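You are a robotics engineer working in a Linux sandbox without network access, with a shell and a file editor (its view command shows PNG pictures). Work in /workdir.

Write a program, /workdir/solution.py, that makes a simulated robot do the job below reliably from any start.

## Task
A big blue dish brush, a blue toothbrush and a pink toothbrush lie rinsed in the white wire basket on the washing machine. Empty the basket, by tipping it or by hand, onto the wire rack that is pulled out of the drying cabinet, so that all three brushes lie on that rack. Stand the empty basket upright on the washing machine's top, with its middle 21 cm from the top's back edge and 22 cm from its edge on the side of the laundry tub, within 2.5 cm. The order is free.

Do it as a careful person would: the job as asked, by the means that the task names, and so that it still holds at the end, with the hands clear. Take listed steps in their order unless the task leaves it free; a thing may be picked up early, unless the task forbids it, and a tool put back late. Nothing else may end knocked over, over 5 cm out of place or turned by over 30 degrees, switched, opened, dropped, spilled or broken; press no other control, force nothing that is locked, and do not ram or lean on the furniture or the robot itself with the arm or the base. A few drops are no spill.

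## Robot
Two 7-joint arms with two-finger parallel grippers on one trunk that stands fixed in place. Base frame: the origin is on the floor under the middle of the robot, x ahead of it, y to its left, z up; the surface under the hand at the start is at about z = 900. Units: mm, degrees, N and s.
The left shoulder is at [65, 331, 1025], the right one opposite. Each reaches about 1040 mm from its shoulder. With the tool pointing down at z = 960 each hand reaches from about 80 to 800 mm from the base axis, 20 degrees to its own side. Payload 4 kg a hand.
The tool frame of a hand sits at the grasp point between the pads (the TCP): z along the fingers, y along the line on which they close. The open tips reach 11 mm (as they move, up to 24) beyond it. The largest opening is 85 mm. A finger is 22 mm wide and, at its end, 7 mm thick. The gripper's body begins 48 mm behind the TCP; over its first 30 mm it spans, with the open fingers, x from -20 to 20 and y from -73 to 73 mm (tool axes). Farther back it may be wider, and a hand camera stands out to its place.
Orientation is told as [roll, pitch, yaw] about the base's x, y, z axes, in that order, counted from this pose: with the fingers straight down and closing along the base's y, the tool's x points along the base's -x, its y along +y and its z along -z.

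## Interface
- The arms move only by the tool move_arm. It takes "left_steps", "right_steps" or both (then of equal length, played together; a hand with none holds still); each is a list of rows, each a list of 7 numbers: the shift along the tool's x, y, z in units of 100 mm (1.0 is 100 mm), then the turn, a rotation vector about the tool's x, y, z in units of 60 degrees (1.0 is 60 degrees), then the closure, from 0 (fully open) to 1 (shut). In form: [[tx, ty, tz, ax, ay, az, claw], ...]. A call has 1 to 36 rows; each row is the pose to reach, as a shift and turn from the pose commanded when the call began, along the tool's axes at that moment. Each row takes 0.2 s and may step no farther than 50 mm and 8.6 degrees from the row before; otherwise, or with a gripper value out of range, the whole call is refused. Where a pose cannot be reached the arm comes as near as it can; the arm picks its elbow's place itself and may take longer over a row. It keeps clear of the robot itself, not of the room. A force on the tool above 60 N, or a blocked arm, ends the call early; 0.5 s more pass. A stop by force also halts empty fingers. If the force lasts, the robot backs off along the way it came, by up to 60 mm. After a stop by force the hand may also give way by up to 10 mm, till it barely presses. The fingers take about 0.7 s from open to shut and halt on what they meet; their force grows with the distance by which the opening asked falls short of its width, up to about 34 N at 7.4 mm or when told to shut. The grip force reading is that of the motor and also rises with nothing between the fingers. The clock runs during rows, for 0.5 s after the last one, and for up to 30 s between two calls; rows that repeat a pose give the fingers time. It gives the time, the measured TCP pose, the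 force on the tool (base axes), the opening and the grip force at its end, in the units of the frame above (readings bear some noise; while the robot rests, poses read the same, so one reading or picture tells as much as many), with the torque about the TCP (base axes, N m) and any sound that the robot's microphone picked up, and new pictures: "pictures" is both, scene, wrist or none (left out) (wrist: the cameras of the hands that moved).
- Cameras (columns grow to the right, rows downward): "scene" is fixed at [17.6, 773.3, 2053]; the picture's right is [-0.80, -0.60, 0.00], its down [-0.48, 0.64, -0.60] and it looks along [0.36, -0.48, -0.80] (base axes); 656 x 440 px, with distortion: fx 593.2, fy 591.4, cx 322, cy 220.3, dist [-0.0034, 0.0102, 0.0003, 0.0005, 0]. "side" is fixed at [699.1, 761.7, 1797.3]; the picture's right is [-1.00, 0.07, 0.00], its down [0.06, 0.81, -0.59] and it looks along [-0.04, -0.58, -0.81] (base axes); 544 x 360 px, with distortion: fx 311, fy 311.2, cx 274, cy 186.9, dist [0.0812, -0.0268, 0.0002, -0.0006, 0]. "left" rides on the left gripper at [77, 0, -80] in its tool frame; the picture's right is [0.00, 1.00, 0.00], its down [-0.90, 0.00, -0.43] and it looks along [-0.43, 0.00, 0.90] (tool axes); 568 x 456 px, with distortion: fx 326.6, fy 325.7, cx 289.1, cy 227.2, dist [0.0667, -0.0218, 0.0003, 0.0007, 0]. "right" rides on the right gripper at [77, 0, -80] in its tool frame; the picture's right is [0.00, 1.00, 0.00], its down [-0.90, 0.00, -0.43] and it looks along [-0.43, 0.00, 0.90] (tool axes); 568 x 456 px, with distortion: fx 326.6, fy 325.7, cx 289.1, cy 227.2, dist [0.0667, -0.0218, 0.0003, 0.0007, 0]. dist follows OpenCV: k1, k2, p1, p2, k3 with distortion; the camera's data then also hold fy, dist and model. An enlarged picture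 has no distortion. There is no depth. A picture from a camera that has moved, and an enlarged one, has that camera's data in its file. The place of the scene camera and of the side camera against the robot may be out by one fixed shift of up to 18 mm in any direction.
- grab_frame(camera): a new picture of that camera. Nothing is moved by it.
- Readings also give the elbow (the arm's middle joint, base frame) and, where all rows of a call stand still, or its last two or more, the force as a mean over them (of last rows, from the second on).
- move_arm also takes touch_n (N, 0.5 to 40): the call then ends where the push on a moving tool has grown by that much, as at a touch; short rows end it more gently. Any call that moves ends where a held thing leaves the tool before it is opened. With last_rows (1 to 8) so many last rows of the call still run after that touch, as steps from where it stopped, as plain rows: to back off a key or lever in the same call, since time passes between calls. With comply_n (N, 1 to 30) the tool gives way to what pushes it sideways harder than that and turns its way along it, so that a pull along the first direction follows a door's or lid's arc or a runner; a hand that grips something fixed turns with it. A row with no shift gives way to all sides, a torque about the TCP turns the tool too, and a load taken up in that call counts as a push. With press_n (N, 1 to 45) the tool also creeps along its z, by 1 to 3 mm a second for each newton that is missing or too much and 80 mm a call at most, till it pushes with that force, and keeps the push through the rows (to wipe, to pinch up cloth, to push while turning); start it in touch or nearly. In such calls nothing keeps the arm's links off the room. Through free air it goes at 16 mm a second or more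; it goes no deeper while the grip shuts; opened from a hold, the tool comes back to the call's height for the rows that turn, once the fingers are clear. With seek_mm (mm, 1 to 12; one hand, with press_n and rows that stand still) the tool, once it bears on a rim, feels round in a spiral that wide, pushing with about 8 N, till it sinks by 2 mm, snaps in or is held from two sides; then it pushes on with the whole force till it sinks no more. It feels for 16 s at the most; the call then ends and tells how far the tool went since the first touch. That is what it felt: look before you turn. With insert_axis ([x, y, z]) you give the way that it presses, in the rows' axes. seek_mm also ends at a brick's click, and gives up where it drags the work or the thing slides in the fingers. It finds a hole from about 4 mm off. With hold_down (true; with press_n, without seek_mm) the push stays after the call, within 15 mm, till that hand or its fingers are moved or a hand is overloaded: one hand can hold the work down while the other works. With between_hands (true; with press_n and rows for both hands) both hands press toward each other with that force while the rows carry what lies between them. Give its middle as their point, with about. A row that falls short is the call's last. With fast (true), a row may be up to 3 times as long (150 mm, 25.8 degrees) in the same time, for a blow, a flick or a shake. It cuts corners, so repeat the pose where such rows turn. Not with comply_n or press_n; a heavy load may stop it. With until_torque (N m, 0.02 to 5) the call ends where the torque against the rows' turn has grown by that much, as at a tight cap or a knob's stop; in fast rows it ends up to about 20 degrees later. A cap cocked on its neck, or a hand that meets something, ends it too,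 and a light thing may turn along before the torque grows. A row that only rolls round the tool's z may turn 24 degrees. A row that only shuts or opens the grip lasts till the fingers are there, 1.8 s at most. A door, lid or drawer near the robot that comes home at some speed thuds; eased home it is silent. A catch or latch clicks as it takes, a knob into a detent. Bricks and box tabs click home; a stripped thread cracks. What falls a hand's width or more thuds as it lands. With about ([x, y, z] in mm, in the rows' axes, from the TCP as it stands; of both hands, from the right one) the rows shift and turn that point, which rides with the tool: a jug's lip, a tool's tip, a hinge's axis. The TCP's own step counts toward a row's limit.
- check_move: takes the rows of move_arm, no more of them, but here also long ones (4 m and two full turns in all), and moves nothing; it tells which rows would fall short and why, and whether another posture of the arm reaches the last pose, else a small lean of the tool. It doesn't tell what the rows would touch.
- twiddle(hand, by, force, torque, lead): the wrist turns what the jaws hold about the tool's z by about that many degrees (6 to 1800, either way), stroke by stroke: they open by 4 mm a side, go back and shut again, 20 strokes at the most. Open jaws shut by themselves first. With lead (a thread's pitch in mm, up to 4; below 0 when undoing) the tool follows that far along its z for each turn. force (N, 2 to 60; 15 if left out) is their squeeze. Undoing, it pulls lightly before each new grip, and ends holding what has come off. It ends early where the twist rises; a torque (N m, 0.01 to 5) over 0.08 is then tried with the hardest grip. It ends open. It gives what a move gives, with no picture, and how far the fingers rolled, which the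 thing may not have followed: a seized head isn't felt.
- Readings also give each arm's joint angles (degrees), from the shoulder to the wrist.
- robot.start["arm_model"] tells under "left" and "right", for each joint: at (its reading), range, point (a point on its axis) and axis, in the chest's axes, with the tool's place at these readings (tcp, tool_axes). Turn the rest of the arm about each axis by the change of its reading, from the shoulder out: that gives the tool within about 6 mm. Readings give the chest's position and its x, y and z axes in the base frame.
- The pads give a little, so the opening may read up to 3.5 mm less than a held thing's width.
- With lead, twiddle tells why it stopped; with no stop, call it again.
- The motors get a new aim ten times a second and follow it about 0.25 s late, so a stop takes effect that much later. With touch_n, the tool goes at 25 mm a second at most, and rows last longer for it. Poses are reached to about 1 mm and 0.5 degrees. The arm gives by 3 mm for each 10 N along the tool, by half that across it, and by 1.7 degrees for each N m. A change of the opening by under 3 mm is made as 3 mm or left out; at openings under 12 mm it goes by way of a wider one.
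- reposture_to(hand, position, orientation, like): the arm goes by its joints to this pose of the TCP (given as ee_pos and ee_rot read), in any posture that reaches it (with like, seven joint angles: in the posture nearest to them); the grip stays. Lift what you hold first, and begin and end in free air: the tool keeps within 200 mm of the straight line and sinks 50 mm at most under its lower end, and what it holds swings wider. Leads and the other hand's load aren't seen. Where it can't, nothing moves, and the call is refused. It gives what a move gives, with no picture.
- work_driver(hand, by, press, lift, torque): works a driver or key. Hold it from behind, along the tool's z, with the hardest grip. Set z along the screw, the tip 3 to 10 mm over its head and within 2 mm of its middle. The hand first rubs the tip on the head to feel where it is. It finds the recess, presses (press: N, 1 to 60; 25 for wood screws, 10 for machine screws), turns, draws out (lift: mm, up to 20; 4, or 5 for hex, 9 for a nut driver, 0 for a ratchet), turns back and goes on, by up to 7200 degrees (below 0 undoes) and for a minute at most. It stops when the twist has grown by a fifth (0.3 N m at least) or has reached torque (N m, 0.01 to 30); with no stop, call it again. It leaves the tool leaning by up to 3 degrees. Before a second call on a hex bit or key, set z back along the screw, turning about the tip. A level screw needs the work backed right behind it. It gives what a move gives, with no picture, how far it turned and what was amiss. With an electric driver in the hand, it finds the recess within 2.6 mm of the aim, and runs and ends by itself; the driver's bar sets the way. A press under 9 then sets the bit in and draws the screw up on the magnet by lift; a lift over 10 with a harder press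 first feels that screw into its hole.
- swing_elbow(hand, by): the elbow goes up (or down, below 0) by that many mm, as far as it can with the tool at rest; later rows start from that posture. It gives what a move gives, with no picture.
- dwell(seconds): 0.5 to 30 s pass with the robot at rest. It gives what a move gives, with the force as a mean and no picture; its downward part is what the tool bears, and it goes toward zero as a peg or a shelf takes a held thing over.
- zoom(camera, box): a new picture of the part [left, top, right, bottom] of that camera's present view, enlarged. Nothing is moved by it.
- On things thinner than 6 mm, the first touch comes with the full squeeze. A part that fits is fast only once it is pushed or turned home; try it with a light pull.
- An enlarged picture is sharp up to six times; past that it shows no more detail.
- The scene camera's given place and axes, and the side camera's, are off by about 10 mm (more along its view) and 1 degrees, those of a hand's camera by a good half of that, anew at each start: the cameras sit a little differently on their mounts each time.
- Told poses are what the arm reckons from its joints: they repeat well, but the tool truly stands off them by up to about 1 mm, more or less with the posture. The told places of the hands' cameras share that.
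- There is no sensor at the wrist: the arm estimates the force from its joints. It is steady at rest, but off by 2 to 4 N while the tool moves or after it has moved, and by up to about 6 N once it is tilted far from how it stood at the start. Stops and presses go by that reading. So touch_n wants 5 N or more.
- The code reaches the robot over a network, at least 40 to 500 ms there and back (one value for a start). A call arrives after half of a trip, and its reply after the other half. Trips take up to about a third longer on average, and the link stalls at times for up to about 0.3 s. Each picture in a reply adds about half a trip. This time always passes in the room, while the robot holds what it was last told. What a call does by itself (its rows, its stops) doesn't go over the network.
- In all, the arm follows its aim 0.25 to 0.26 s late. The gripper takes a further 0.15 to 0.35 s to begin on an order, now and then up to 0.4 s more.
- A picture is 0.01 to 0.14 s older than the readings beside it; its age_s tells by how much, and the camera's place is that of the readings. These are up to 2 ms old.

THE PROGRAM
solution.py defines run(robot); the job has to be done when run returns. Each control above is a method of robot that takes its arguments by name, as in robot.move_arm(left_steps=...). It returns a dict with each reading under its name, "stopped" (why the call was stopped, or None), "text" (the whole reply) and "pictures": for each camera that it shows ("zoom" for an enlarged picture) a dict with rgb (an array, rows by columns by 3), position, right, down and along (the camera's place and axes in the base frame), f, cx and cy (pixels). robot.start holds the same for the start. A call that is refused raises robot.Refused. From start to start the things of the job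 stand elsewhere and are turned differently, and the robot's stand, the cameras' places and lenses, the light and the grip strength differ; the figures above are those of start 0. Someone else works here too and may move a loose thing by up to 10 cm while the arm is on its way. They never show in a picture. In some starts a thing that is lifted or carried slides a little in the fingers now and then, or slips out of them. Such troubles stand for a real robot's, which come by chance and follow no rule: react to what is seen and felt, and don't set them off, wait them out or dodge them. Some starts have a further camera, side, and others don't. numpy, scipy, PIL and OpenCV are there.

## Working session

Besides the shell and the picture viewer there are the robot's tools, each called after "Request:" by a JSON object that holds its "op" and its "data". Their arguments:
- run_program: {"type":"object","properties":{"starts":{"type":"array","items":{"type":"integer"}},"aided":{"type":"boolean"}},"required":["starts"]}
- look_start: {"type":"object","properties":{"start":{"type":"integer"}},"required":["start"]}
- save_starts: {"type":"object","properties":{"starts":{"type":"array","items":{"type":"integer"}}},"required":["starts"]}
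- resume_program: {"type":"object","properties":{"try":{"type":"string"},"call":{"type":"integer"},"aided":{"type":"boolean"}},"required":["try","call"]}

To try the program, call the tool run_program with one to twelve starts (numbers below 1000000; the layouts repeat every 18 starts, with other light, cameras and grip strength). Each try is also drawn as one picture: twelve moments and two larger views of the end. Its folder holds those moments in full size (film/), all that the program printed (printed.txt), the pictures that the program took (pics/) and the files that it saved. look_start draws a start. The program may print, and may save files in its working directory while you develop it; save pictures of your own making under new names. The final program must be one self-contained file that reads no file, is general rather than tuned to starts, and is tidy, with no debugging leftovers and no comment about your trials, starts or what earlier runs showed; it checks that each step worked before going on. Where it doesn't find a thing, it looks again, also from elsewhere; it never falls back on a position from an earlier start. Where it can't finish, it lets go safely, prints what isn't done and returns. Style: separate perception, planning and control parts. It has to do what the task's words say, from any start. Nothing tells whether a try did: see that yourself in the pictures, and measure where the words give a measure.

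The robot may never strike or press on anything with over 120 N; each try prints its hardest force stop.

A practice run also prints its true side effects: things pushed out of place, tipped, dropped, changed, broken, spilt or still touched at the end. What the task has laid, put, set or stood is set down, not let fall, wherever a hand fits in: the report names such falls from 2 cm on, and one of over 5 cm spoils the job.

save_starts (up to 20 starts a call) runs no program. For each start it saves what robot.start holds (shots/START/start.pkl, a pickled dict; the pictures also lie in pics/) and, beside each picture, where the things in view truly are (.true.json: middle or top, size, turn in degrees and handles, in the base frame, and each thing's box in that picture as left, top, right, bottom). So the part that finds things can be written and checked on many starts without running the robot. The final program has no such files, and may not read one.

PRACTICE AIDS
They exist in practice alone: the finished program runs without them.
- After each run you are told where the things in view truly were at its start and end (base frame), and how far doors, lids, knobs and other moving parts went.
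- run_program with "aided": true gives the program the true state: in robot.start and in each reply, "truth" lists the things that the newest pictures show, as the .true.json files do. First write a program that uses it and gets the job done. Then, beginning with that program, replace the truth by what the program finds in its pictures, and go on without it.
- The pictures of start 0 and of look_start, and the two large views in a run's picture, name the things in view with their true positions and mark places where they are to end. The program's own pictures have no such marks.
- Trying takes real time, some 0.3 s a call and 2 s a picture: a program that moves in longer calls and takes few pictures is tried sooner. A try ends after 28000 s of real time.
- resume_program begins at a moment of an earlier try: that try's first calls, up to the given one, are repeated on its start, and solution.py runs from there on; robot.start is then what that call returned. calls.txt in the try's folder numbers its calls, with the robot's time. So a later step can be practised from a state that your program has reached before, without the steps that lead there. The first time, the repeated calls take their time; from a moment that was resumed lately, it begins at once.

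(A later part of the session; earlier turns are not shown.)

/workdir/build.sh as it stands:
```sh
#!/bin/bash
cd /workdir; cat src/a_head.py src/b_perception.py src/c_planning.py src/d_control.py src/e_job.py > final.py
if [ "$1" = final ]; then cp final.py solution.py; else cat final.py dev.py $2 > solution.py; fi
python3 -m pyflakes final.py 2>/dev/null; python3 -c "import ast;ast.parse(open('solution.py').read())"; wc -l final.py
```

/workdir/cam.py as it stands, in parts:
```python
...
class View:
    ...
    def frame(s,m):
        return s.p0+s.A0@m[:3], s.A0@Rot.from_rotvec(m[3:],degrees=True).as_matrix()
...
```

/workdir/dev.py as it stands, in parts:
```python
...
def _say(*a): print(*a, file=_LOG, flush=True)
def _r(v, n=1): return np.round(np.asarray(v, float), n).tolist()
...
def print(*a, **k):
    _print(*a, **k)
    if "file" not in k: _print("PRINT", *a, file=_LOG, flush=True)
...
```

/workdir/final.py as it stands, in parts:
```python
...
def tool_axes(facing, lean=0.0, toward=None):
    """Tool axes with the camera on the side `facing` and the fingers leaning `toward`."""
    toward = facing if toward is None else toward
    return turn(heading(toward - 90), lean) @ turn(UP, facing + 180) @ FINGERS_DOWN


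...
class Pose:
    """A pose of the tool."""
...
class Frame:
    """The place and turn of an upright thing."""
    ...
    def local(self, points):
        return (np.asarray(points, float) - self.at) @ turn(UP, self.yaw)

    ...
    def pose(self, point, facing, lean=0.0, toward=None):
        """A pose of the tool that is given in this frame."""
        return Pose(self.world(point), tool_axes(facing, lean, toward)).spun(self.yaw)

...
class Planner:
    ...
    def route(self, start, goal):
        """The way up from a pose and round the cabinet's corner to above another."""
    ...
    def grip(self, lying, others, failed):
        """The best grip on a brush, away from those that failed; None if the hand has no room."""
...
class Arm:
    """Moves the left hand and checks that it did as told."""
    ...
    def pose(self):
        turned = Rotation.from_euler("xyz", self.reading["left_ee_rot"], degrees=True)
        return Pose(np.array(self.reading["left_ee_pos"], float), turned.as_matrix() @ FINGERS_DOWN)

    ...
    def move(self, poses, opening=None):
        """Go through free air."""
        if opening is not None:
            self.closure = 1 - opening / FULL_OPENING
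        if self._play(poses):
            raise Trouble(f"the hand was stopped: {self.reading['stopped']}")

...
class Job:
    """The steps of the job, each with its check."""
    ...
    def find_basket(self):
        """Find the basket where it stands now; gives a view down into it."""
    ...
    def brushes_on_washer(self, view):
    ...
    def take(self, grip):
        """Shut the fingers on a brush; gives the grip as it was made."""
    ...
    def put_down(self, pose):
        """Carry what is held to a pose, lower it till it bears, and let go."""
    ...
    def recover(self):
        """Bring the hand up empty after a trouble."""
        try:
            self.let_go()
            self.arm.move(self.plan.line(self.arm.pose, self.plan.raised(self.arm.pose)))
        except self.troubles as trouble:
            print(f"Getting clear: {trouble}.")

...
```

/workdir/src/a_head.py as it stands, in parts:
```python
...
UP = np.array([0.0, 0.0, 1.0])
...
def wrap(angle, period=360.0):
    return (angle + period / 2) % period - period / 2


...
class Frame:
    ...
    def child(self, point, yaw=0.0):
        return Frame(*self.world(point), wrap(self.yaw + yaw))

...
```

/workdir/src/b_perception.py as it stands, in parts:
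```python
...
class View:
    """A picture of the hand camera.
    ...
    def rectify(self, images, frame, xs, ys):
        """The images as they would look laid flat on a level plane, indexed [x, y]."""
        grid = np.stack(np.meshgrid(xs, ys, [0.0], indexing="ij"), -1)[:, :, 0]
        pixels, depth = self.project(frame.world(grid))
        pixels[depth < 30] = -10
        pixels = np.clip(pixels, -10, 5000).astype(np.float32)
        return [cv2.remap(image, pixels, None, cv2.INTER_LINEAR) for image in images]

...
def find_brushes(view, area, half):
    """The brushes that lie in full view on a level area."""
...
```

```bash
cd /workdir; cat > x1.py <<'E'

Arm.shoulder = np.array([65.4, 330.9, 1024.9])
def run(robot):
    job = Job(robot); sc = job.scene; arm = job.arm
    sc.washer, sc.rack, sc.basket = Frame(826, 299, 850, .3), Frame(470.4, -287, 902, .4), Frame(727, 360, 850, .4)
    job.offset = np.array([-6.1, -1.9, 5.9, 0.4, 0.3, 0.2])
    A = Pose(np.array([700., 350, 1110]), tool_axes(0, 12)); B = Pose(np.array([400., -200, 1010]), tool_axes(-90, 3))
    for cycle in range(6):
        try:
            br = job.brushes_on_washer(job.find_basket())
            b = next((k for k in (PINK_BRUSH, BLUE_BRUSH) if k in br and job.plan.grip(br[k], [], [])), None)
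            if b is None: _say("none left", list(br)); break
            g = job.take(job.plan.grip(br[b], [l for k, l in br.items() if k is not b], []))
            t0 = arm.reading["clock"]; _say("grip", b.name, _r(g.lying.frame.local(g.pose.at)), arm.opening)
            for k in range(8):
                arm.move(job.plan.route(arm.pose, B if k % 2 == 0 else A)); _say("   ", round(arm.reading["clock"] - t0, 1), arm.opening)
            job.put_down(g.pose)
        except Trouble as e:
            _say("TROUBLE", e, round(arm.reading["clock"] - t0, 1), _r(arm.pose.at), arm.reading["text"][:200].replace("\n", " ")); job.recover()
E
./build.sh dev x1.py
```

```text
1233 final.py
```

Request:
{"op": "resume_program", "data": {"try": "010_start18", "call": 32}}

```text
start 18: the program ran to its end; ended at 469 s after 124 calls; force stops 0; side effects: none; picture: runs/013_start18/film.png
truly, at the start (base frame, mm): dish brush middle [727.0, 396.0, 876.0], turned 0.0 degrees; top of the middle drying rack top [470.0, -285.0, 900.0], turned -90.0 degrees; toothbrush middle [697.0, 331.0, 864.0], turned 0.0 degrees; toothbrush middle [767.0, 356.0, 864.0], turned 0.0 degrees; freezer basket middle [727.0, 361.0, 935.0], turned -90.0 degrees; washing machine top top [825.0, 300.0, 850.0], turned -90.0 degrees; middle drying rack middle [470.0, -285.0, 896.0], slid to 360.0 (shut 0.0, open 360.0); washing machine start button middle [544.0, 45.0, 760.0], slid to -0.0 (shut 0.0, open 2.0); washing machine power button middle [544.0, 150.0, 760.0], slid to -0.0 (shut 0.0, open 2.0)
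truly, at the end (base frame, mm): dish brush middle [296.0, -220.0, 920.0], turned -90.0 degrees; top of the middle drying rack top [470.0, -285.0, 900.0], turned -90.0 degrees; toothbrush middle [685.0, 310.0, 864.0], turned 9.0 degrees; toothbrush middle [752.0, 355.0, 864.0], turned 2.0 degrees; freezer basket middle [727.0, 361.0, 935.0], turned -90.0 degrees; washing machine top top [825.0, 300.0, 850.0], turned -90.0 degrees; washing machine soap drawer middle [627.0, 486.0, 770.0], slid to 0.0 (shut 0.0, open 200.0); washing machine program dial middle [536.0, 305.0, 776.0], turned to 0.0 degrees (shut 0.0, open 315.0)
truly, parts that move: middle drying rack slides from 0 (shut) to 360 (open) mm: 360 at the start, 360 to 360 on the way, 360 at the end; washing machine start button slides from 0 (shut) to 2 (open) mm: -0 at the start, -0 to -0 on the way, -0 at the end; washing machine power button slides from 0 (shut) to 2 (open) mm: -0 at the start, -0 to -0 on the way, -0 at the end; washing machine soap drawer slides from 0 (shut) to 200 (open) mm: 0 at the start, 0 to 0 on the way, 0 at the end; washing machine program dial turns from 0 (shut) to 315 (open) degrees: 0 at the start, 0 to 0 on the way, 0 at the end; drying cabinet door turns from 0 (shut) to 86 (open) degrees: 86 at the start, 86 to 86 on the way, 86 at the end
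```

```bash
cd /workdir; for d in $(ls -d runs/* | tail -1); do echo $d; grep -v -E "find_outline|sideways|    grip " $d/dev.txt | cut -c1-250 | awk '/^ +[0-9]/{printf "%s:%s ",$1,$2; next}{print}'; done
```

```text
runs/013_start18
    find_brushes pink [665.3, 328.2, 856.0] 0.2 | blue [736.4, 353.6, 856.0] 1.0 (1.0s)
grip pink toothbrush [-10.0, 1.0, 24.4] 15.3
8.1:15.3 13.0:14.8 18.6:14.8 23.6:14.8 28.6:14.8 34.3:14.8 39.2:14.8 44.1:14.8     find_brushes pink [657.9, 325.3, 856.0] 1.6 | blue [735.7, 353.4, 856.0] 1.0 (0.8s)
grip pink toothbrush [0.0, 2.1, 25.4] 14.8
6.5:14.8 11.4:14.8 17.0:14.8 22.7:14.8 28.4:14.8 34.0:14.8 38.8:14.8 43.9:14.8 TROUBLE what the hand held has left the fingers 47.9 [657.3, 327.7, 1062.2] clock: 246.0 left_ee_pos: [657.3, 327.7, 1062.2] left_ee_rot: [6.0, 0.9, -178.3] left_ft_force: [0.5, 0.1, 0.5] left_torque: [-0.17, 0.08, 0.04] left_width: 0.0 left_gripper_
    find_brushes pink [639.1, 315.2, 856.0] 3.7 | blue [735.7, 353.4, 856.0] 1.8 (0.8s)
grip pink toothbrush [12.0, 3.5, 27.1] 14.8
7.2:14.8 12.8:14.8 17.8:14.8 22.7:14.8 28.4:14.8 34.0:14.4 39.6:14.4 45.2:14.4     find_brushes pink [635.2, 311.5, 856.0] 7.0 | blue [735.2, 353.7, 856.0] 1.7 (0.7s)
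grip pink toothbrush [36.3, 3.7, 28.3] 9.2
TROUBLE what the hand held has left the fingers 0.8 [671.7, 321.8, 951.5] clock: 356.1 left_ee_pos: [671.7, 321.8, 951.5] left_ee_rot: [9.2, -11.9, -175.3] left_ft_force: [0.0, 0.5, 2.2] left_torque: [-0.08, -0.07, 0.06] left_width: 0.0 left_gripper_
    find_brushes pink [634.4, 306.9, 856.0] 8.8 | blue [735.7, 353.4, 856.0] 1.0 (0.9s)
grip pink toothbrush [46.3, 3.7, 28.3] 9.9
TROUBLE what the hand held has left the fingers 1.5 [679.7, 319.6, 1027.0] clock: 383.9 left_ee_pos: [679.7, 319.6, 1027.0] left_ee_rot: [10.7, -5.2, -174.0] left_ft_force: [-1.1, -0.1, 0.3] left_torque: [-0.02, 0.0, 0.05] left_width: 0.0 left_grippe
    find_brushes pink [654.9, 300.7, 856.0] 12.0 | blue [735.7, 353.0, 856.0] 1.9 (0.9s)
grip blue toothbrush [0.0, 0.0, 23.4] 15.3
6.8:14.8 11.7:14.8 16.6:14.8 21.5:14.8 27.1:14.8 32.8:14.8 38.4:14.4 44.0:14.0 
```

```bash
cd /workdir
cat > t4.py <<'E'
import pickle,time,re
exec(open('src/a_head.py').read()+open('src/b_perception.py').read())
data=[]
def tb(view,frame):
    F=[];Y=[]
    for yaw in np.r_[-10:11,170:191]:
        t=frame.child([0,0,0],yaw)
        sh,free=view.rectify([view.shade,view.free],t.child(UP*6),np.arange(-95.,130),np.arange(-11.,12))
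        Z=lambda a,b: sh[a+95:b+95]
        ok=free[200:,8:15].min(); okn=free[157:189].mean()
        prof=np.median(Z(62,94),0); c=prof[9:14].mean(); sides=(prof[4:6].mean(),prof[17:19].mean())
        head=Z(104,126)[:,9:14]
        sp=np.median(Z(42,56),0); shoulder=min(sp[8],sp[14])-max(sp[1:3].mean(),sp[20:22].mean())
        F.append([okn*min(c-max(sides),.2),okn*min(c-min(sides),.3),ok*np.clip(c-head.mean(),0,.3),ok*np.clip(c-np.median(head.max(1)),0,.2),
          ok*min(head.std(0).mean(),.15),okn*np.clip(c-min(prof[8],prof[14]),0,.3),np.clip(shoulder,-.1,.2),okn*(c-5.4), okn*np.clip(prof[[8,14]].mean()-np.mean(sides),0,.3)])
        Y.append(wrap(t.yaw-TRUE[0]))
    data.append((TRUE[1],np.array(F),np.array(Y))); return frame
toward_neck=tb
for s in (1,3,7,9,10,11):
    L=pickle.load(open(f'runs/006_start{s}/log.pkl','rb')); P={l['tag']:l for l in L}
    for k in ('B0','S1'): TRUE=(0,f'{s}{k}'); find_brushes(View(P[k]['pic'],85),Frame(750,300,856,0),np.array([330,330]))
for run,last in (('007_start18',20),('010_start18',21),('010_start19',99),('010_start20',18),('010_start21',18),('010_start22',21),('010_start23',99)):
    V=pickle.load(open(f'runs/{run}/views.pkl','rb'))
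    for i,v in enumerate(V[:last+1]):
        if v['width']<80 or i<4: continue
        view=View(v['pic'],85); rack=view.told_at[1]<30
        TRUE=(-90 if rack else 0,f'{run}:{i}')
        find_brushes(view,Frame(420,-285,901,0) if rack else Frame(750,300,856,0),np.array([330,330]))
V=pickle.load(open('runs/010_start21/views.pkl','rb'))
for i in (21,23,26,28,31,36):
    n=len(data); TRUE=(0,f'21:{i}'); find_brushes(View(V[i]['pic'],85),Frame(420,-285,901,0),np.array([330,330]))
    pk=90 if i in(21,23,31) else -90
    for j,t in ((n,pk),(n+1,-90)): data[j]=(data[j][0],data[j][1],wrap(data[j][2]-t))
pickle.dump(data,open('v/feat.pkl','wb')); print(len(data))
E
python3 t4.py; cat > t5.py <<'E'
import pickle,numpy as np
from scipy.optimize import differential_evolution
np.set_printoptions(precision=2,suppress=True,linewidth=200)
D=pickle.load(open('v/feat.pkl','rb'))
FF=np.array([d[1] for d in D]); YY=np.array([d[2] for d in D]); T=abs(YY)<90
def ev(w):
    s=FF@w; st=np.where(T,s,-9); return st.max(1)-np.where(T,-9,s).max(1), abs(YY[np.arange(len(D)),st.argmax(1)])
n=FF.shape[2]
for i in range(n):
    m,a=ev(np.eye(n)[i]); print(i,(m<=0).sum(),np.sort(m)[:4],np.median(m).round(2),a.mean().round(1))
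import itertools
R=[]
for k in (2,3):
 for idx in itertools.combinations(range(1,n),k):
  for ws in itertools.product((-1,-.5,.25,.5,1,2),repeat=k):
    w=np.zeros(n); w[0]=1; w[list(idx)]=ws
    m,a=ev(w); R.append((np.sort(m)[:5].mean()/np.median(m) if np.median(m)>0 else -9,m.min(),a.mean(),a.max(),w,k))
R.sort(key=lambda r:-r[0])
for k in (2,3):
  for r in [r for r in R if r[5]==k][:6]: print(np.array(r[:4]),r[4])
E
python3 t5.py
```

```text
125
0 24 [-0.18 -0.07 -0.06 -0.01] 0.15 2.0
1 57 [-0.22 -0.12 -0.07  0.  ] 0.02 6.4
2 47 [-0.06 -0.06 -0.05 -0.05] 0.06 2.5
3 42 [-0.12 -0.03 -0.03 -0.01] 0.12 2.7
4 86 [-0.07 -0.03 -0.03 -0.02] 0.0 6.0
5 25 [-0.2  0.   0.   0. ] 0.14 5.9
6 106 [-0.27 -0.23 -0.17 -0.16] 0.0 3.8
7 1 [-0.01  0.01  0.01  0.01] 0.06 1.7
8 27 [-0.23 -0.2  -0.17 -0.14] 0.16 2.9
[ 0.39  0.    1.71 15.23] [ 1.   0.   0.   0.   0.  -0.5  0.   1.   0. ]
[ 0.38  0.06  1.73 15.23] [ 1.   0.   0.   0.   0.  -0.5  0.   2.   0. ]
[ 0.33 -0.02  1.73 15.23] [ 1.   0.   0.   0.   0.  -0.5  0.   0.5  0. ]
[ 0.19 -0.05  1.79 15.23] [ 1.   0.   0.   0.  -0.5  0.   0.   2.   0. ]
[ 0.18 -0.04  1.71 15.23] [1.   0.   0.   0.25 0.   0.   0.   2.   0.  ]
[ 0.17 -0.05  1.69 15.23] [1.   0.   0.   0.   0.25 0.   0.   2.   0.  ]
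[ 0.41  0.07  1.79 15.23] [ 1.   0.   0.   0.   0.  -1.   0.   2.   0.5]
[ 0.39 -0.01  1.65 15.23] [ 1.    0.    0.    0.    0.   -0.5   0.    2.    0.25]
[ 0.39 -0.    1.65 15.23] [ 1.    0.25  0.    0.    0.   -0.5   0.    2.    0.  ]
[ 0.38  0.05  1.75 15.23] [ 1.    0.    0.    0.    0.   -1.    0.    1.    0.25]
[ 0.37  0.07  1.79 15.23] [ 1.    0.25  0.    0.    0.   -1.    0.    2.    0.  ]
[ 0.37  0.07  1.79 15.23] [ 1.    0.    0.    0.    0.   -1.    0.    2.    0.25]
```

```bash
cd /workdir && ls && cat build.sh && wc -l src/*.py
```

```text
base.py
brief.py
build.sh
cam.py
dev.py
dump.py
ex1.py
ex2.py
ex3.py
ex4.py
final.py
fit.npy
fitmodel.py
kin.py
mont.py
pics
runs
shots
solution.py
src
start0
t2.py
t3.py
t4.py
t5.py
t_fit.py
v
vw.py
x1.py
#!/bin/bash
cd /workdir; cat src/a_head.py src/b_perception.py src/c_planning.py src/d_control.py src/e_job.py > final.py
if [ "$1" = final ]; then cp final.py solution.py; else cat final.py dev.py $2 > solution.py; fi
python3 -m pyflakes final.py 2>/dev/null; python3 -c "import ast;ast.parse(open('solution.py').read())"; wc -l final.py
  298 src/a_head.py
  298 src/b_perception.py
  237 src/c_planning.py
  109 src/d_control.py
  291 src/e_job.py
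 1233 total
```

```bash
cd /workdir && cat src/a_head.py src/b_perception.py
```

```text
"""Empty the wire basket onto the drying rack by hand, then stand the basket at its place.

The left hand does the work and the looking; the right arm is folded out of its way.
Parts: shapes (the build of the things), perception, planning, control, and the job itself.
Units are mm, degrees and N, in the base frame unless said otherwise.
"""
from dataclasses import dataclass, field, replace
from itertools import product

import cv2
import numpy as np
from scipy.ndimage import map_coordinates
from scipy.spatial.transform import Rotation

# ======================================================================================
# Geometry and shapes
# ======================================================================================

UP = np.array([0.0, 0.0, 1.0])
FINGERS_DOWN = np.diag([-1.0, 1.0, -1.0])


def turn(axis, angle):
    return Rotation.from_rotvec(np.asarray(axis, float) * angle, degrees=True).as_matrix()


def heading(angle):
    return np.array([np.cos(np.radians(angle)), np.sin(np.radians(angle)), 0.0])


def bearing(vector):
    return float(np.degrees(np.arctan2(vector[1], vector[0])))


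def wrap(angle, period=360.0):
    return (angle + period / 2) % period - period / 2


def tool_axes(facing, lean=0.0, toward=None):
    """Tool axes with the camera on the side `facing` and the fingers leaning `toward`."""
    toward = facing if toward is None else toward
    return turn(heading(toward - 90), lean) @ turn(UP, facing + 180) @ FINGERS_DOWN


@dataclass(frozen=True)
class Pose:
    """A pose of the tool."""
    at: np.ndarray
    axes: np.ndarray

    @property
    def facing(self):
        return bearing(self.axes[:, 0])

    def shifted(self, by):
        return Pose(self.at + by, self.axes)

    def spun(self, angle):
        return Pose(self.at, turn(UP, angle) @ self.axes)

    def toward(self, other, share):
        """A pose on the way to another; the camera never swings through the robot's side."""
        spin = other.facing - self.facing
        tilt = Rotation.from_matrix(other.spun(-spin).axes @ self.axes.T).as_rotvec(degrees=True)
        return Pose(self.at + share * (other.at - self.at),
                    turn(tilt, share) @ self.axes).spun(share * spin)

    def gap(self, other):
        """The distance and the angle to another pose."""
        return (np.linalg.norm(other.at - self.at),
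                np.degrees(Rotation.from_matrix(other.axes @ self.axes.T).magnitude()))

    def world(self, points):
        return self.at + np.asarray(points, float) @ self.axes.T


def in_steps(start, poses, step=40.0, step_angle=7.0):
    """The way from a pose through further poses, in short steps."""
    steps = []
    for pose in poses:
        distance, angle = start.gap(pose)
        angle = max(angle, abs(pose.facing - start.facing))
        count = max(1, int(np.ceil(max(distance / step, angle / step_angle) - 0.05)))
        steps += [start.toward(pose, k / count) for k in range(1, count + 1)]
        start = pose
    return steps


@dataclass(frozen=True)
class Frame:
    """The place and turn of an upright thing."""
    x: float
    y: float
    z: float
    yaw: float

    @property
    def at(self):
        return np.array([self.x, self.y, self.z])

    def world(self, points):
        return self.at + np.asarray(points, float) @ turn(UP, self.yaw).T

    def local(self, points):
        return (np.asarray(points, float) - self.at) @ turn(UP, self.yaw)

    def child(self, point, yaw=0.0):
        return Frame(*self.world(point), wrap(self.yaw + yaw))

    def pose(self, point, facing, lean=0.0, toward=None):
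        """A pose of the tool that is given in this frame."""
        return Pose(self.world(point), tool_axes(facing, lean, toward)).spun(self.yaw)

    def margin(self, points, half):
        """How far points lie inside a rectangle about this frame."""
        return (half - abs(self.local(points)[..., :2])).min(-1)


class Outline:
    """Straight lines (start, end, thickness) that a thing shows, in its own frame.

    A line with a thickness is a wire; one without is an edge with the bright side on its left.
    """

    def __init__(self, lines, spacing):
        self.lines = [(np.array(a, float), np.array(b, float), t) for a, b, t in lines]
        self.wires = self.lines[0][2] > 0
        points, directions, thickness = [], [], []
        for start, end, thick in self.lines:
            length = np.linalg.norm(end - start)
            count = max(2, round(length / spacing))
            points.append(start + np.outer((np.arange(count) + 0.5) / count, end - start))
            directions += [(end - start) / length] * count
            thickness += [thick] * count
        self.points = np.vstack(points)
        self.directions = np.array(directions)
        self.thickness = np.array(thickness, float)
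        self.radius = np.hypot(self.points[:, 0], self.points[:, 1]).max() + spacing

    def level_groups(self):
        """The level lines, grouped by height and direction."""
        groups = {}
        for start, end, _ in self.lines:
            if start[2] == end[2]:
                groups.setdefault((start[2], bearing(end - start)), []).append((start, end))
        return groups


def wire_ring(half, height, corner, thickness):
    a, b = half
    return ([((corner - a, s * b, height), (a - corner, s * b, height), thickness) for s in (-1, 1)]
            + [((s * a, corner - b, height), (s * a, b - corner, height), thickness) for s in (-1, 1)])


# The basket, from the middle of its foot.
BASKET_HALF = np.array([180.0, 100.0])
BASKET_WALL = 3.5
BASKET_FLOOR = 6.0
BASKET_RIM = 153.0
BASKET_TOP = 170.0
BASKET_HANDLE = 14.0


def basket_outline():
    a, b = BASKET_HALF
    lines = wire_ring(BASKET_HALF, 2, 22, 5) + wire_ring(BASKET_HALF, BASKET_RIM, 22, 6)
    for y in (-65, -20, 25, 70):
        lines.append(((8 - a, y, 2), (a - 8, y, 2), 3))
        lines += [((s * a, y, 12), (s * a, y, BASKET_RIM - 6), 3) for s in (-1, 1)]
    for x in range(-140, 101, 60):
        lines.append(((x, 8 - b, 0), (x, b - 8, 0), 3))
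        lines += [((x, s * b, 12), (x, s * b, BASKET_RIM - 6), 3) for s in (-1, 1)]
    return Outline(lines, 12)


# The rack, from the middle of its top.
RACK_HALF = np.array([250.0, 237.0])


def rack_outline():
    a, b = RACK_HALF
    lines = wire_ring(RACK_HALF, -2.5, 15, 6)
    lines += [((5 - a, y, -2.5), (a - 5, y, -2.5), 5) for y in range(-163, 188, 50)]
    lines += [((x, 5 - b, -9), (x, b - 5, -9), 5) for x in (-83, 83)]
    return Outline(lines, 14)


# The washing machine, from the middle of its top: x to the back, y to the laundry tub.
# The drying cabinet stands flush with its front on the other side, a shelf hangs over its back.
WASHER_HALF = np.array([274.0, 298.0])
WASHER_HEIGHT = 850.0
SHELF_DEPTH = 260.0
SHELF_CLEAR = 470.0
RACK_NEAR = np.array([-355.0, -585.0, 50.0])
BASKET_GOAL = np.array([WASHER_HALF[0] - 210, WASHER_HALF[1] - 220, 0])


def washer_outline():
    corners = [(sx * WASHER_HALF[0], sy * WASHER_HALF[1], 0)
               for sx, sy in ((-1, -1), (1, -1), (1, 1), (-1, 1))]
    return Outline([(corners[i - 1], corners[i], 0) for i in range(4)], 12)


BASKET, RACK, WASHER = basket_outline(), rack_outline(), washer_outline()


@dataclass(frozen=True)
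class Brush:
    """The build of a brush. Places count from the middle of its coloured part toward the head.

    `profile` gives the width at places from tail to head; `grip` is the place to hold it by, and
    `most_roll` how far the hand may lean to the side there while both fingers still catch it.
    """
    name: str
    colour: str
    coloured: float
    width: int
    handle_height: float
    top: float
    grip: float
    most_roll: int
    profile: tuple

    @property
    def tail(self):
        return self.profile[0][0]

    @property
    def head(self):
        return self.profile[-1][0]


TOOTHBRUSH_PROFILE = ((-62, 11), (-30, 15), (15, 15), (55, 8), (90, 8), (100, 13), (131, 13))
DISH_BRUSH = Brush("dish brush", "blue", 250, 22, 20, 39, 5, 21,
                   ((-125, 20), (-50, 24), (65, 19), (80, 50), (125, 50)))
PINK_BRUSH = Brush("pink toothbrush", "pink", 65, 15, 5, 12, 10, 9, TOOTHBRUSH_PROFILE)
BLUE_BRUSH = Brush("blue toothbrush", "blue", 52, 15, 5, 12, 10, 9, TOOTHBRUSH_PROFILE)
BRUSHES = (DISH_BRUSH, PINK_BRUSH, BLUE_BRUSH)


@dataclass(frozen=True)
class Lying:
    """A brush as it lies: the frame is on its support, with x toward the head."""
    brush: Brush
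    frame: Frame

    def spine(self):
        places = np.linspace(self.brush.tail, self.brush.head, 25)
        return self.frame.world(np.outer(places, [1, 0, 0]))

    def distance(self, points):
        """The level distance of points from the brush."""
        along, across, _ = self.frame.local(points).T
        beside = abs(across) - np.interp(along, *zip(*self.brush.profile)) / 2
        return np.maximum(beside, np.maximum(self.brush.tail - along, along - self.brush.head))


# The hand, in the tool frame.
FULL_OPENING = 85.0
FINGER_THICKNESS = 7.0
FINGER_HALF_WIDTH = 11.0
CAMERA_MOUNT = np.array([77.0, 0.0, -80.0])
CAMERA_TILT = 25.4


def tip_length(opening):
    """How far the finger tips reach beyond the TCP."""
    return np.sqrt(57.0 ** 2 - (opening / 2 - 5) ** 2) - 33


def taper(near, far, count=5):
    """Points on the edges between two rectangles (x from, x to, y from, y to, z)."""
    rows = np.linspace(near, far, count)
    return np.vstack([rows[:, [i, j, 4]] for i in (0, 1) for j in (2, 3)])


def finger_parts(opening):
    """The convex parts of both fingers."""
    gap, tip, knuckle = opening / 2, tip_length(opening), 59 + 0.165 * opening
    pad = (-FINGER_HALF_WIDTH, FINGER_HALF_WIDTH, gap, gap + FINGER_THICKNESS)
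    joint = (-17, 17, gap, gap + 24, tip - 46)
    parts = [taper((*pad, tip), (-11, 11, gap, gap + 13, tip - 38)),
             taper((-13, 13, gap, gap + 13, tip - 36), joint, 2),
             taper(joint, (-19, 19, 5, knuckle, -70), 7),
             taper((-19, 19, 5, knuckle, -70), (-19, 19, 5, knuckle, -84), 3)]
    return parts + [part * [1, -1, 1] for part in parts]


def hand_points(opening):
    """Points on the fingers, the body, its two boxes, the camera bar and the wrist."""
    boxes = [(-58, -33, -18, 18, -79, -122), (62, 98, -14, 14, -79, -119),
             (30, 75, -46, 46, -138, -171), (-38, 38, -16, 16, -90, -270),
             (-16, 16, -40, 40, -90, -270), (-27, 27, -27, 27, -90, -270),
             (-46, 46, -68, 68, -270, -350)]
    return np.vstack(finger_parts(opening)
                     + [taper((*box[:4], box[4]), (*box[:4], box[5]), 8) for box in boxes])


# ======================================================================================
# Perception
# ======================================================================================

NO_OFFSET = np.zeros(6)
SCAN_CELL = 2.5


class View:
    """A picture of the hand camera.

    `offset` is how the camera sits off its told pose: a shift and a turn in its own axes.
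    """

    def __init__(self, picture, opening, offset=NO_OFFSET):
        self.rgb = np.asarray(picture["rgb"], np.float32)
        self.offset = offset
        self.told_at = np.array(picture["position"], float)
        left, _, right = np.linalg.svd(np.array([picture[k] for k in ("right", "down", "along")]).T)
        self.told_axes = left @ right
        self.focal = np.array([picture["f"], picture.get("fy", picture["f"])])
        self.centre = np.array([picture["cx"], picture["cy"]])
        self.distortion = np.array(picture.get("dist", np.zeros(5)), float)
        self.shade = np.log(self.rgb.mean(2) + 20)
        dimmest = self.rgb.min(2)
        self.white = self.rgb[dimmest >= np.percentile(dimmest, 70)].mean(0)
        self.whiteness = np.log(np.maximum(dimmest, 0.45 * self.white.min()) + 20)
        self.free = self._free_of_fingers(opening)

    def _pixels(self, points):
        depth = np.maximum(points[..., 2], 1.0)
        x, y = points[..., 0] / depth, points[..., 1] / depth
        k1, k2, p1, p2, k3 = self.distortion
        r = np.minimum(x * x + y * y, 1.6)
        gain = 1 + r * (k1 + r * (k2 + r * k3))
        bent = np.stack([x * gain + 2 * p1 * x * y + p2 * (r + 2 * x * x),
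                         y * gain + 2 * p2 * x * y + p1 * (r + 2 * y * y)], -1)
        return bent * self.focal + self.centre

    def _free_of_fingers(self, opening):
        sin, cos = np.sin(np.radians(CAMERA_TILT)), np.cos(np.radians(CAMERA_TILT))
        axes = np.array([[0, 1, 0], [-cos, 0, -sin], [-sin, 0, cos]]).T
        hidden = np.zeros(self.rgb.shape[:2], np.uint8)
        for part in finger_parts(opening):
            pixels = self._pixels((part - CAMERA_MOUNT) @ axes - self.offset[:3])
            cv2.fillConvexPoly(hidden, cv2.convexHull(pixels.astype(np.int32)), 1)
        hidden = cv2.dilate(hidden, np.ones((21, 21), np.uint8))
        hidden[:4] = hidden[-4:] = hidden[:, :4] = hidden[:, -4:] = 1
        return (1 - hidden).astype(np.float32)

    def project(self, points, offset=None):
        """The pixels and depths of points."""
        offset = self.offset if offset is None else offset
        seen = ((points - self.told_at) @ self.told_axes - offset[:3]) @ turn(offset[3:], 1)
        return self._pixels(seen), seen[..., 2]

    def rectify(self, images, frame, xs, ys):
        """The images as they would look laid flat on a level plane, indexed [x, y]."""
        grid = np.stack(np.meshgrid(xs, ys, [0.0], indexing="ij"), -1)[:, :, 0]
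        pixels, depth = self.project(frame.world(grid))
        pixels[depth < 30] = -10
        pixels = np.clip(pixels, -10, 5000).astype(np.float32)
        return [cv2.remap(image, pixels, None, cv2.INTER_LINEAR) for image in images]

    def colour_mask(self, colour):
        """Where the picture is blue or pink, judged against its own white."""
        balanced = cv2.GaussianBlur(self.rgb * (self.white.mean() / self.white), (0, 0), 0.8)
        red, green, blue = cv2.split(balanced + 8)
        if colour == "blue":
            mask = (blue > 1.4 * red) & (blue > 1.2 * green) & (blue > 50)
        else:
            mask = (red > 1.22 * green) & (blue > 1.03 * green) & (red > 1.06 * blue) & (red > 60)
        return mask.astype(np.float32)


@dataclass(frozen=True)
class Fit:
    """An outline laid over pictures: `support` is the share of its visible lines found there."""
    frame: Frame
    offset: np.ndarray
    support: float
    visible: float


class LineEvidence:
    """How much each place of a level plane looks like a wire or an edge of some direction."""

    def __init__(self, view, frame, ticks, wires):
        image, free = view.rectify([view.shade if wires else view.whiteness, view.free],
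                                   frame, ticks, ticks)
        image = cv2.GaussianBlur(image, (0, 0), 0.8 if wires else 1.2)
        self.wires = wires
        self.free = cv2.erode(free, np.ones((7, 7), np.uint8))
        self.dx, self.dy = np.gradient(image)
        self.dxx, self.dxy = np.gradient(self.dx)
        self.dyy = np.gradient(self.dy, axis=1)

    def along(self, direction):
        nx, ny, _ = heading(direction + 90).astype(np.float32)
        if self.wires:
            across = self.dxx * nx * nx + 2 * self.dxy * nx * ny + self.dyy * ny * ny
            strength = np.maximum(abs(across) - abs(self.dxx + self.dyy - across), 0)
            strength = strength / (strength + 0.008)
        else:
            strength = np.maximum(self.dx * nx + self.dy * ny, 0)
            strength = strength / (strength + 0.05)
        strength = cv2.dilate(strength * self.free, np.ones((3, 3), np.uint8))
        return (strength - cv2.blur(strength, (13, 13))) * self.free


def scan(views, outline, around, span, turns, count):
    """The likeliest frames of an outline within `span` of a frame, among the given turns."""
    half, steps = int(outline.radius / SCAN_CELL) + 1, int(span / SCAN_CELL)
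    ticks = np.arange(-half - steps, half + steps + 1) * SCAN_CELL
    groups = outline.level_groups()
    evidence = {height: [LineEvidence(view, around.child(UP * height), ticks, outline.wires)
                         for view in views] for height, _ in groups}
    scores = np.zeros((len(turns), 2 * steps + 1, 2 * steps + 1), np.float32)
    for score, yaw in zip(scores, turns):
        for (height, direction), lines in groups.items():
            template = np.zeros((2 * half + 1, 2 * half + 1), np.float32)
            for line in lines:
                cells = np.rint(np.array(line) @ turn(UP, yaw).T / SCAN_CELL + half).astype(int)
                cv2.line(template, cells[0, 1::-1].tolist(), cells[1, 1::-1].tolist(), 1.0)
            seen = sum(layer.along(yaw + direction) for layer in evidence[height])
            slant = np.abs(heading(yaw)).max()
            score += cv2.matchTemplate(seen, template, cv2.TM_CCORR) / slant
    frames = []
    for _ in range(count):
        k, i, j = np.unravel_index(scores.argmax(), scores.shape)
        frames.append(around.child(np.array([i - steps, j - steps, 0]) * SCAN_CELL, turns[k]))
        scores[abs(turns - turns[k]) < 6, max(i - 6, 0):i + 7, max(j - 6, 0):j + 7] = -np.inf
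    return frames


class LineMatch:
    """Where the points of an outline show in a view, searched for across each line."""

    def __init__(self, view, outline, frame, offset, reach):
        pixels, depth = view.project(frame.world(outline.points), offset)
        along = view.project(frame.world(outline.points + outline.directions), offset)[0] - pixels
        scale = view.focal[0] / np.maximum(depth, 1)
        length = np.linalg.norm(along, axis=1)
        free = map_coordinates(view.free, pixels[:, ::-1].T, order=0) > 0
        seen = np.flatnonzero(free & (depth > 50) & (length > 0.3 * scale))
        pixels, along = pixels[seen], along[seen] / length[seen, None]
        normal = along[:, ::-1] * [1, -1]
        half = outline.thickness[seen] * scale[seen] / 2
        shifts = np.arange(-reach, reach + 0.01, 0.5)
        image = view.shade if outline.wires else view.whiteness

        def profile(aside):
            at = pixels[:, None] + normal[:, None] * (shifts + aside[:, None])[..., None]
            at = at + along[:, None] * np.array([-3.0, 0.0, 3.0])[:, None, None, None]
            return map_coordinates(image, [at[..., 1], at[..., 0]], order=1, mode="nearest").mean(0)

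        if outline.wires:
            first = profile(0.9 - half) - profile(-0.9 - half)
            second = profile(half - 0.9) - profile(half + 0.9)
            strength = (np.sqrt(np.maximum(first, 0) * np.maximum(second, 0))
                        + 0.15 * (abs(first) + abs(second)))
        else:
            strength = profile(half + 1.2) - profile(half - 1.2)
        best = (strength * (1 - 0.4 * (shifts / reach) ** 2)).argmax(1)
        found = (strength[np.arange(len(seen)), best] > 0.012) & (abs(shifts[best]) < reach)
        self.view, self.visible = view, len(seen)
        self.points, self.normal = outline.points[seen[found]], normal[found]
        self.pixels = pixels[found] + self.normal * shifts[best[found], None]

    def errors(self, frame, offset):
        pixels = self.view.project(frame.world(self.points), offset)[0]
        return ((pixels - self.pixels) * self.normal).sum(1)


def refine(views, outline, frame, height_doubt, calibrate=False):
    """Fit an outline's frame to the views and, if asked, the camera's offset along with it."""
    state = np.r_[frame.x, frame.y, frame.z, frame.yaw, views[0].offset]
    prior = np.r_[state[:4], NO_OFFSET]
    doubt = np.array([100, 100, height_doubt, 30, 6, 6, 6, 0.7, 0.7, 0.7])
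    free = 10 if calibrate else 4

    def errors(values):
        return np.concatenate([m.errors(Frame(*values[:4]), values[4:]) for m in matches])

    for reach in (16, 12, 9, 6, 4, 4, 3) if calibrate else (8, 6, 4, 3):
        matches = [LineMatch(view, outline, Frame(*state[:4]), state[4:], reach) for view in views]
        for _ in range(3):
            now = errors(state)
            slope = np.column_stack([(errors(state + 0.01 * step) - now) / 0.01
                                     for step in np.eye(10)[:free]])
            weight = 0.1 / (1 + (now / (0.25 * reach)) ** 2)
            system = slope.T @ (slope * weight[:, None]) + np.diag(doubt[:free] ** -2.0)
            pull = slope.T @ (weight * now) + ((state - prior) / doubt ** 2)[:free]
            state[:free] -= np.linalg.solve(system, pull)
    matches = [LineMatch(view, outline, Frame(*state[:4]), state[4:], 7) for view in views]
    visible = sum(match.visible for match in matches)
    support = (abs(errors(state)) < 2.1).sum() / max(visible, 1)
    return Fit(Frame(*state[:4]), state[4:], support, visible / len(views) / len(outline.points))


def find_outline(views, outline, around, span, turns, height_doubt, least_support, calibrate=False):
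    """The best fit of an outline near a frame, or None if the views don't bear it out."""
    fits = [refine(views, outline, frame, height_doubt, calibrate)
            for frame in scan(views, outline, around, span, turns, 3)]
    best = max(fits, key=lambda fit: fit.support * fit.visible ** 0.5)
    return best if best.support >= least_support and best.visible > 0.3 else None


def coloured_patches(view, brush, area, half, known):
    """The patches of a brush's colour on a level area that are none of the known brushes.

    Each is given by its points in the area's frame, a millimetre apart.
    """
    xs, ys = (np.arange(-h, h + 1.0) for h in half)
    mask, free = view.rectify([view.colour_mask(brush.colour), view.free],
                              area.child(UP * brush.handle_height), xs, ys)
    cells = np.argwhere(mask > 0.5)
    for other in known:
        if other.brush.colour == brush.colour:
            mask[tuple(cells[other.distance(area.world(np.c_[cells - half, 0 * cells[:, 0]])) < 5].T)] = 0
    mask = cv2.morphologyEx((mask > 0.5).astype(np.uint8), cv2.MORPH_CLOSE, disc(11))
    count, labels = cv2.connectedComponents(cv2.morphologyEx(mask, cv2.MORPH_OPEN, disc(5)))
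    cut = set(labels[cv2.erode(free, disc(5)) < 0.5])
    patches = [np.argwhere(labels == label) - half for label in range(1, count) if label not in cut]
    return sorted(patches, key=len, reverse=True)


def disc(size):
    return cv2.getStructuringElement(cv2.MORPH_ELLIPSE, (size, size))


def densest_strip(points, width):
    """The middle, direction and length of the straight strip that holds most of the points."""
    def fill(direction):
        across = points @ heading(direction + 90)[:2]
        counts = np.convolve(np.bincount(np.rint(across - across.min()).astype(int)), np.ones(width))
        return counts.max(), direction, across.min() + counts.argmax() - (width - 1) / 2

    _, direction, offset = max(fill(direction) for direction in range(0, 180, 3))
    strip = points[abs(points @ heading(direction + 90)[:2] - offset) < width / 2 + 5]
    middle = strip.mean(0)
    axis = np.linalg.eigh(np.cov(strip.T))[1][:, 1]
    first, last = np.percentile((strip - middle) @ axis, [0.5, 99.5])
    return middle + axis * (first + last) / 2, bearing(axis), last - first


def toward_neck(view, frame):
    """A toothbrush's frame, turned to where its white neck stands out from both sides."""
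    def ridge(turned):
        shade, free = view.rectify([view.shade, view.free], turned.child(UP * 8),
                                   np.arange(62.0, 94), np.arange(-7.0, 8))
        across = np.median(shade, 0)
        neck, sides = across[5:10].mean(), (across[:2].mean(), across[-2:].mean())
        return free.mean() * (min(neck - max(sides), 0.2) + 0.5 * min(neck - min(sides), 0.3))

    return max((frame.child([0, 0, 0], yaw) for yaw in np.r_[-10:11, 170:191]), key=ridge)


def find_brushes(view, area, half):
    """The brushes that lie in full view on a level area."""
    found = []
    for brush in BRUSHES:
        for points in coloured_patches(view, brush, area, half, found):
            if not 0.4 < len(points) / (brush.coloured * brush.width) < 1.7:
                continue
            middle, direction, length = densest_strip(points, brush.width)
            if not 0.65 < length / brush.coloured < 1.45 or len(points) / length > 1.6 * brush.width:
                continue
            frame = area.child([*middle, 0], direction)
            if brush is DISH_BRUSH:
                along, across = ((points - middle) @ turn(UP, direction)[:2, :2]).T
                if (along * (abs(across) > 0.6 * brush.width)).sum() < 0:
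                    frame = frame.child([0, 0, 0], 180)
            else:
                frame = toward_neck(view, frame)
            found.append(Lying(brush, frame))
            break
    return {lying.brush: lying for lying in found}


def sideways_error(view, lying):
    """How far to its left a brush lies of where it was taken to be, as far as that shows.

    None if its place is in view and it isn't there.
    """
    brush, slack = lying.brush, 7
    xs = np.arange(-0.4 * brush.coloured, 0.4 * brush.coloured)
    ys = np.arange(-brush.width / 2 - slack, brush.width / 2 + slack + 0.1, 0.5)
    mask, free = view.rectify([view.colour_mask(brush.colour), view.free],
                              lying.frame.child(UP * brush.handle_height), xs, ys)
    seen = (free * (abs(ys) < brush.width / 2)).sum(1) > 1.2 * brush.width
    if seen.sum() < 12:
        return 0.0
    rows = (mask > 0.5)[seen]
    rows = rows[rows.sum(1) > 0.5 * brush.width]
    if len(rows) < 0.7 * seen.sum():
        return None
    return float(np.median(ys[rows.argmax(1)] + ys[::-1][rows[:, ::-1].argmax(1)]) / 2)
```

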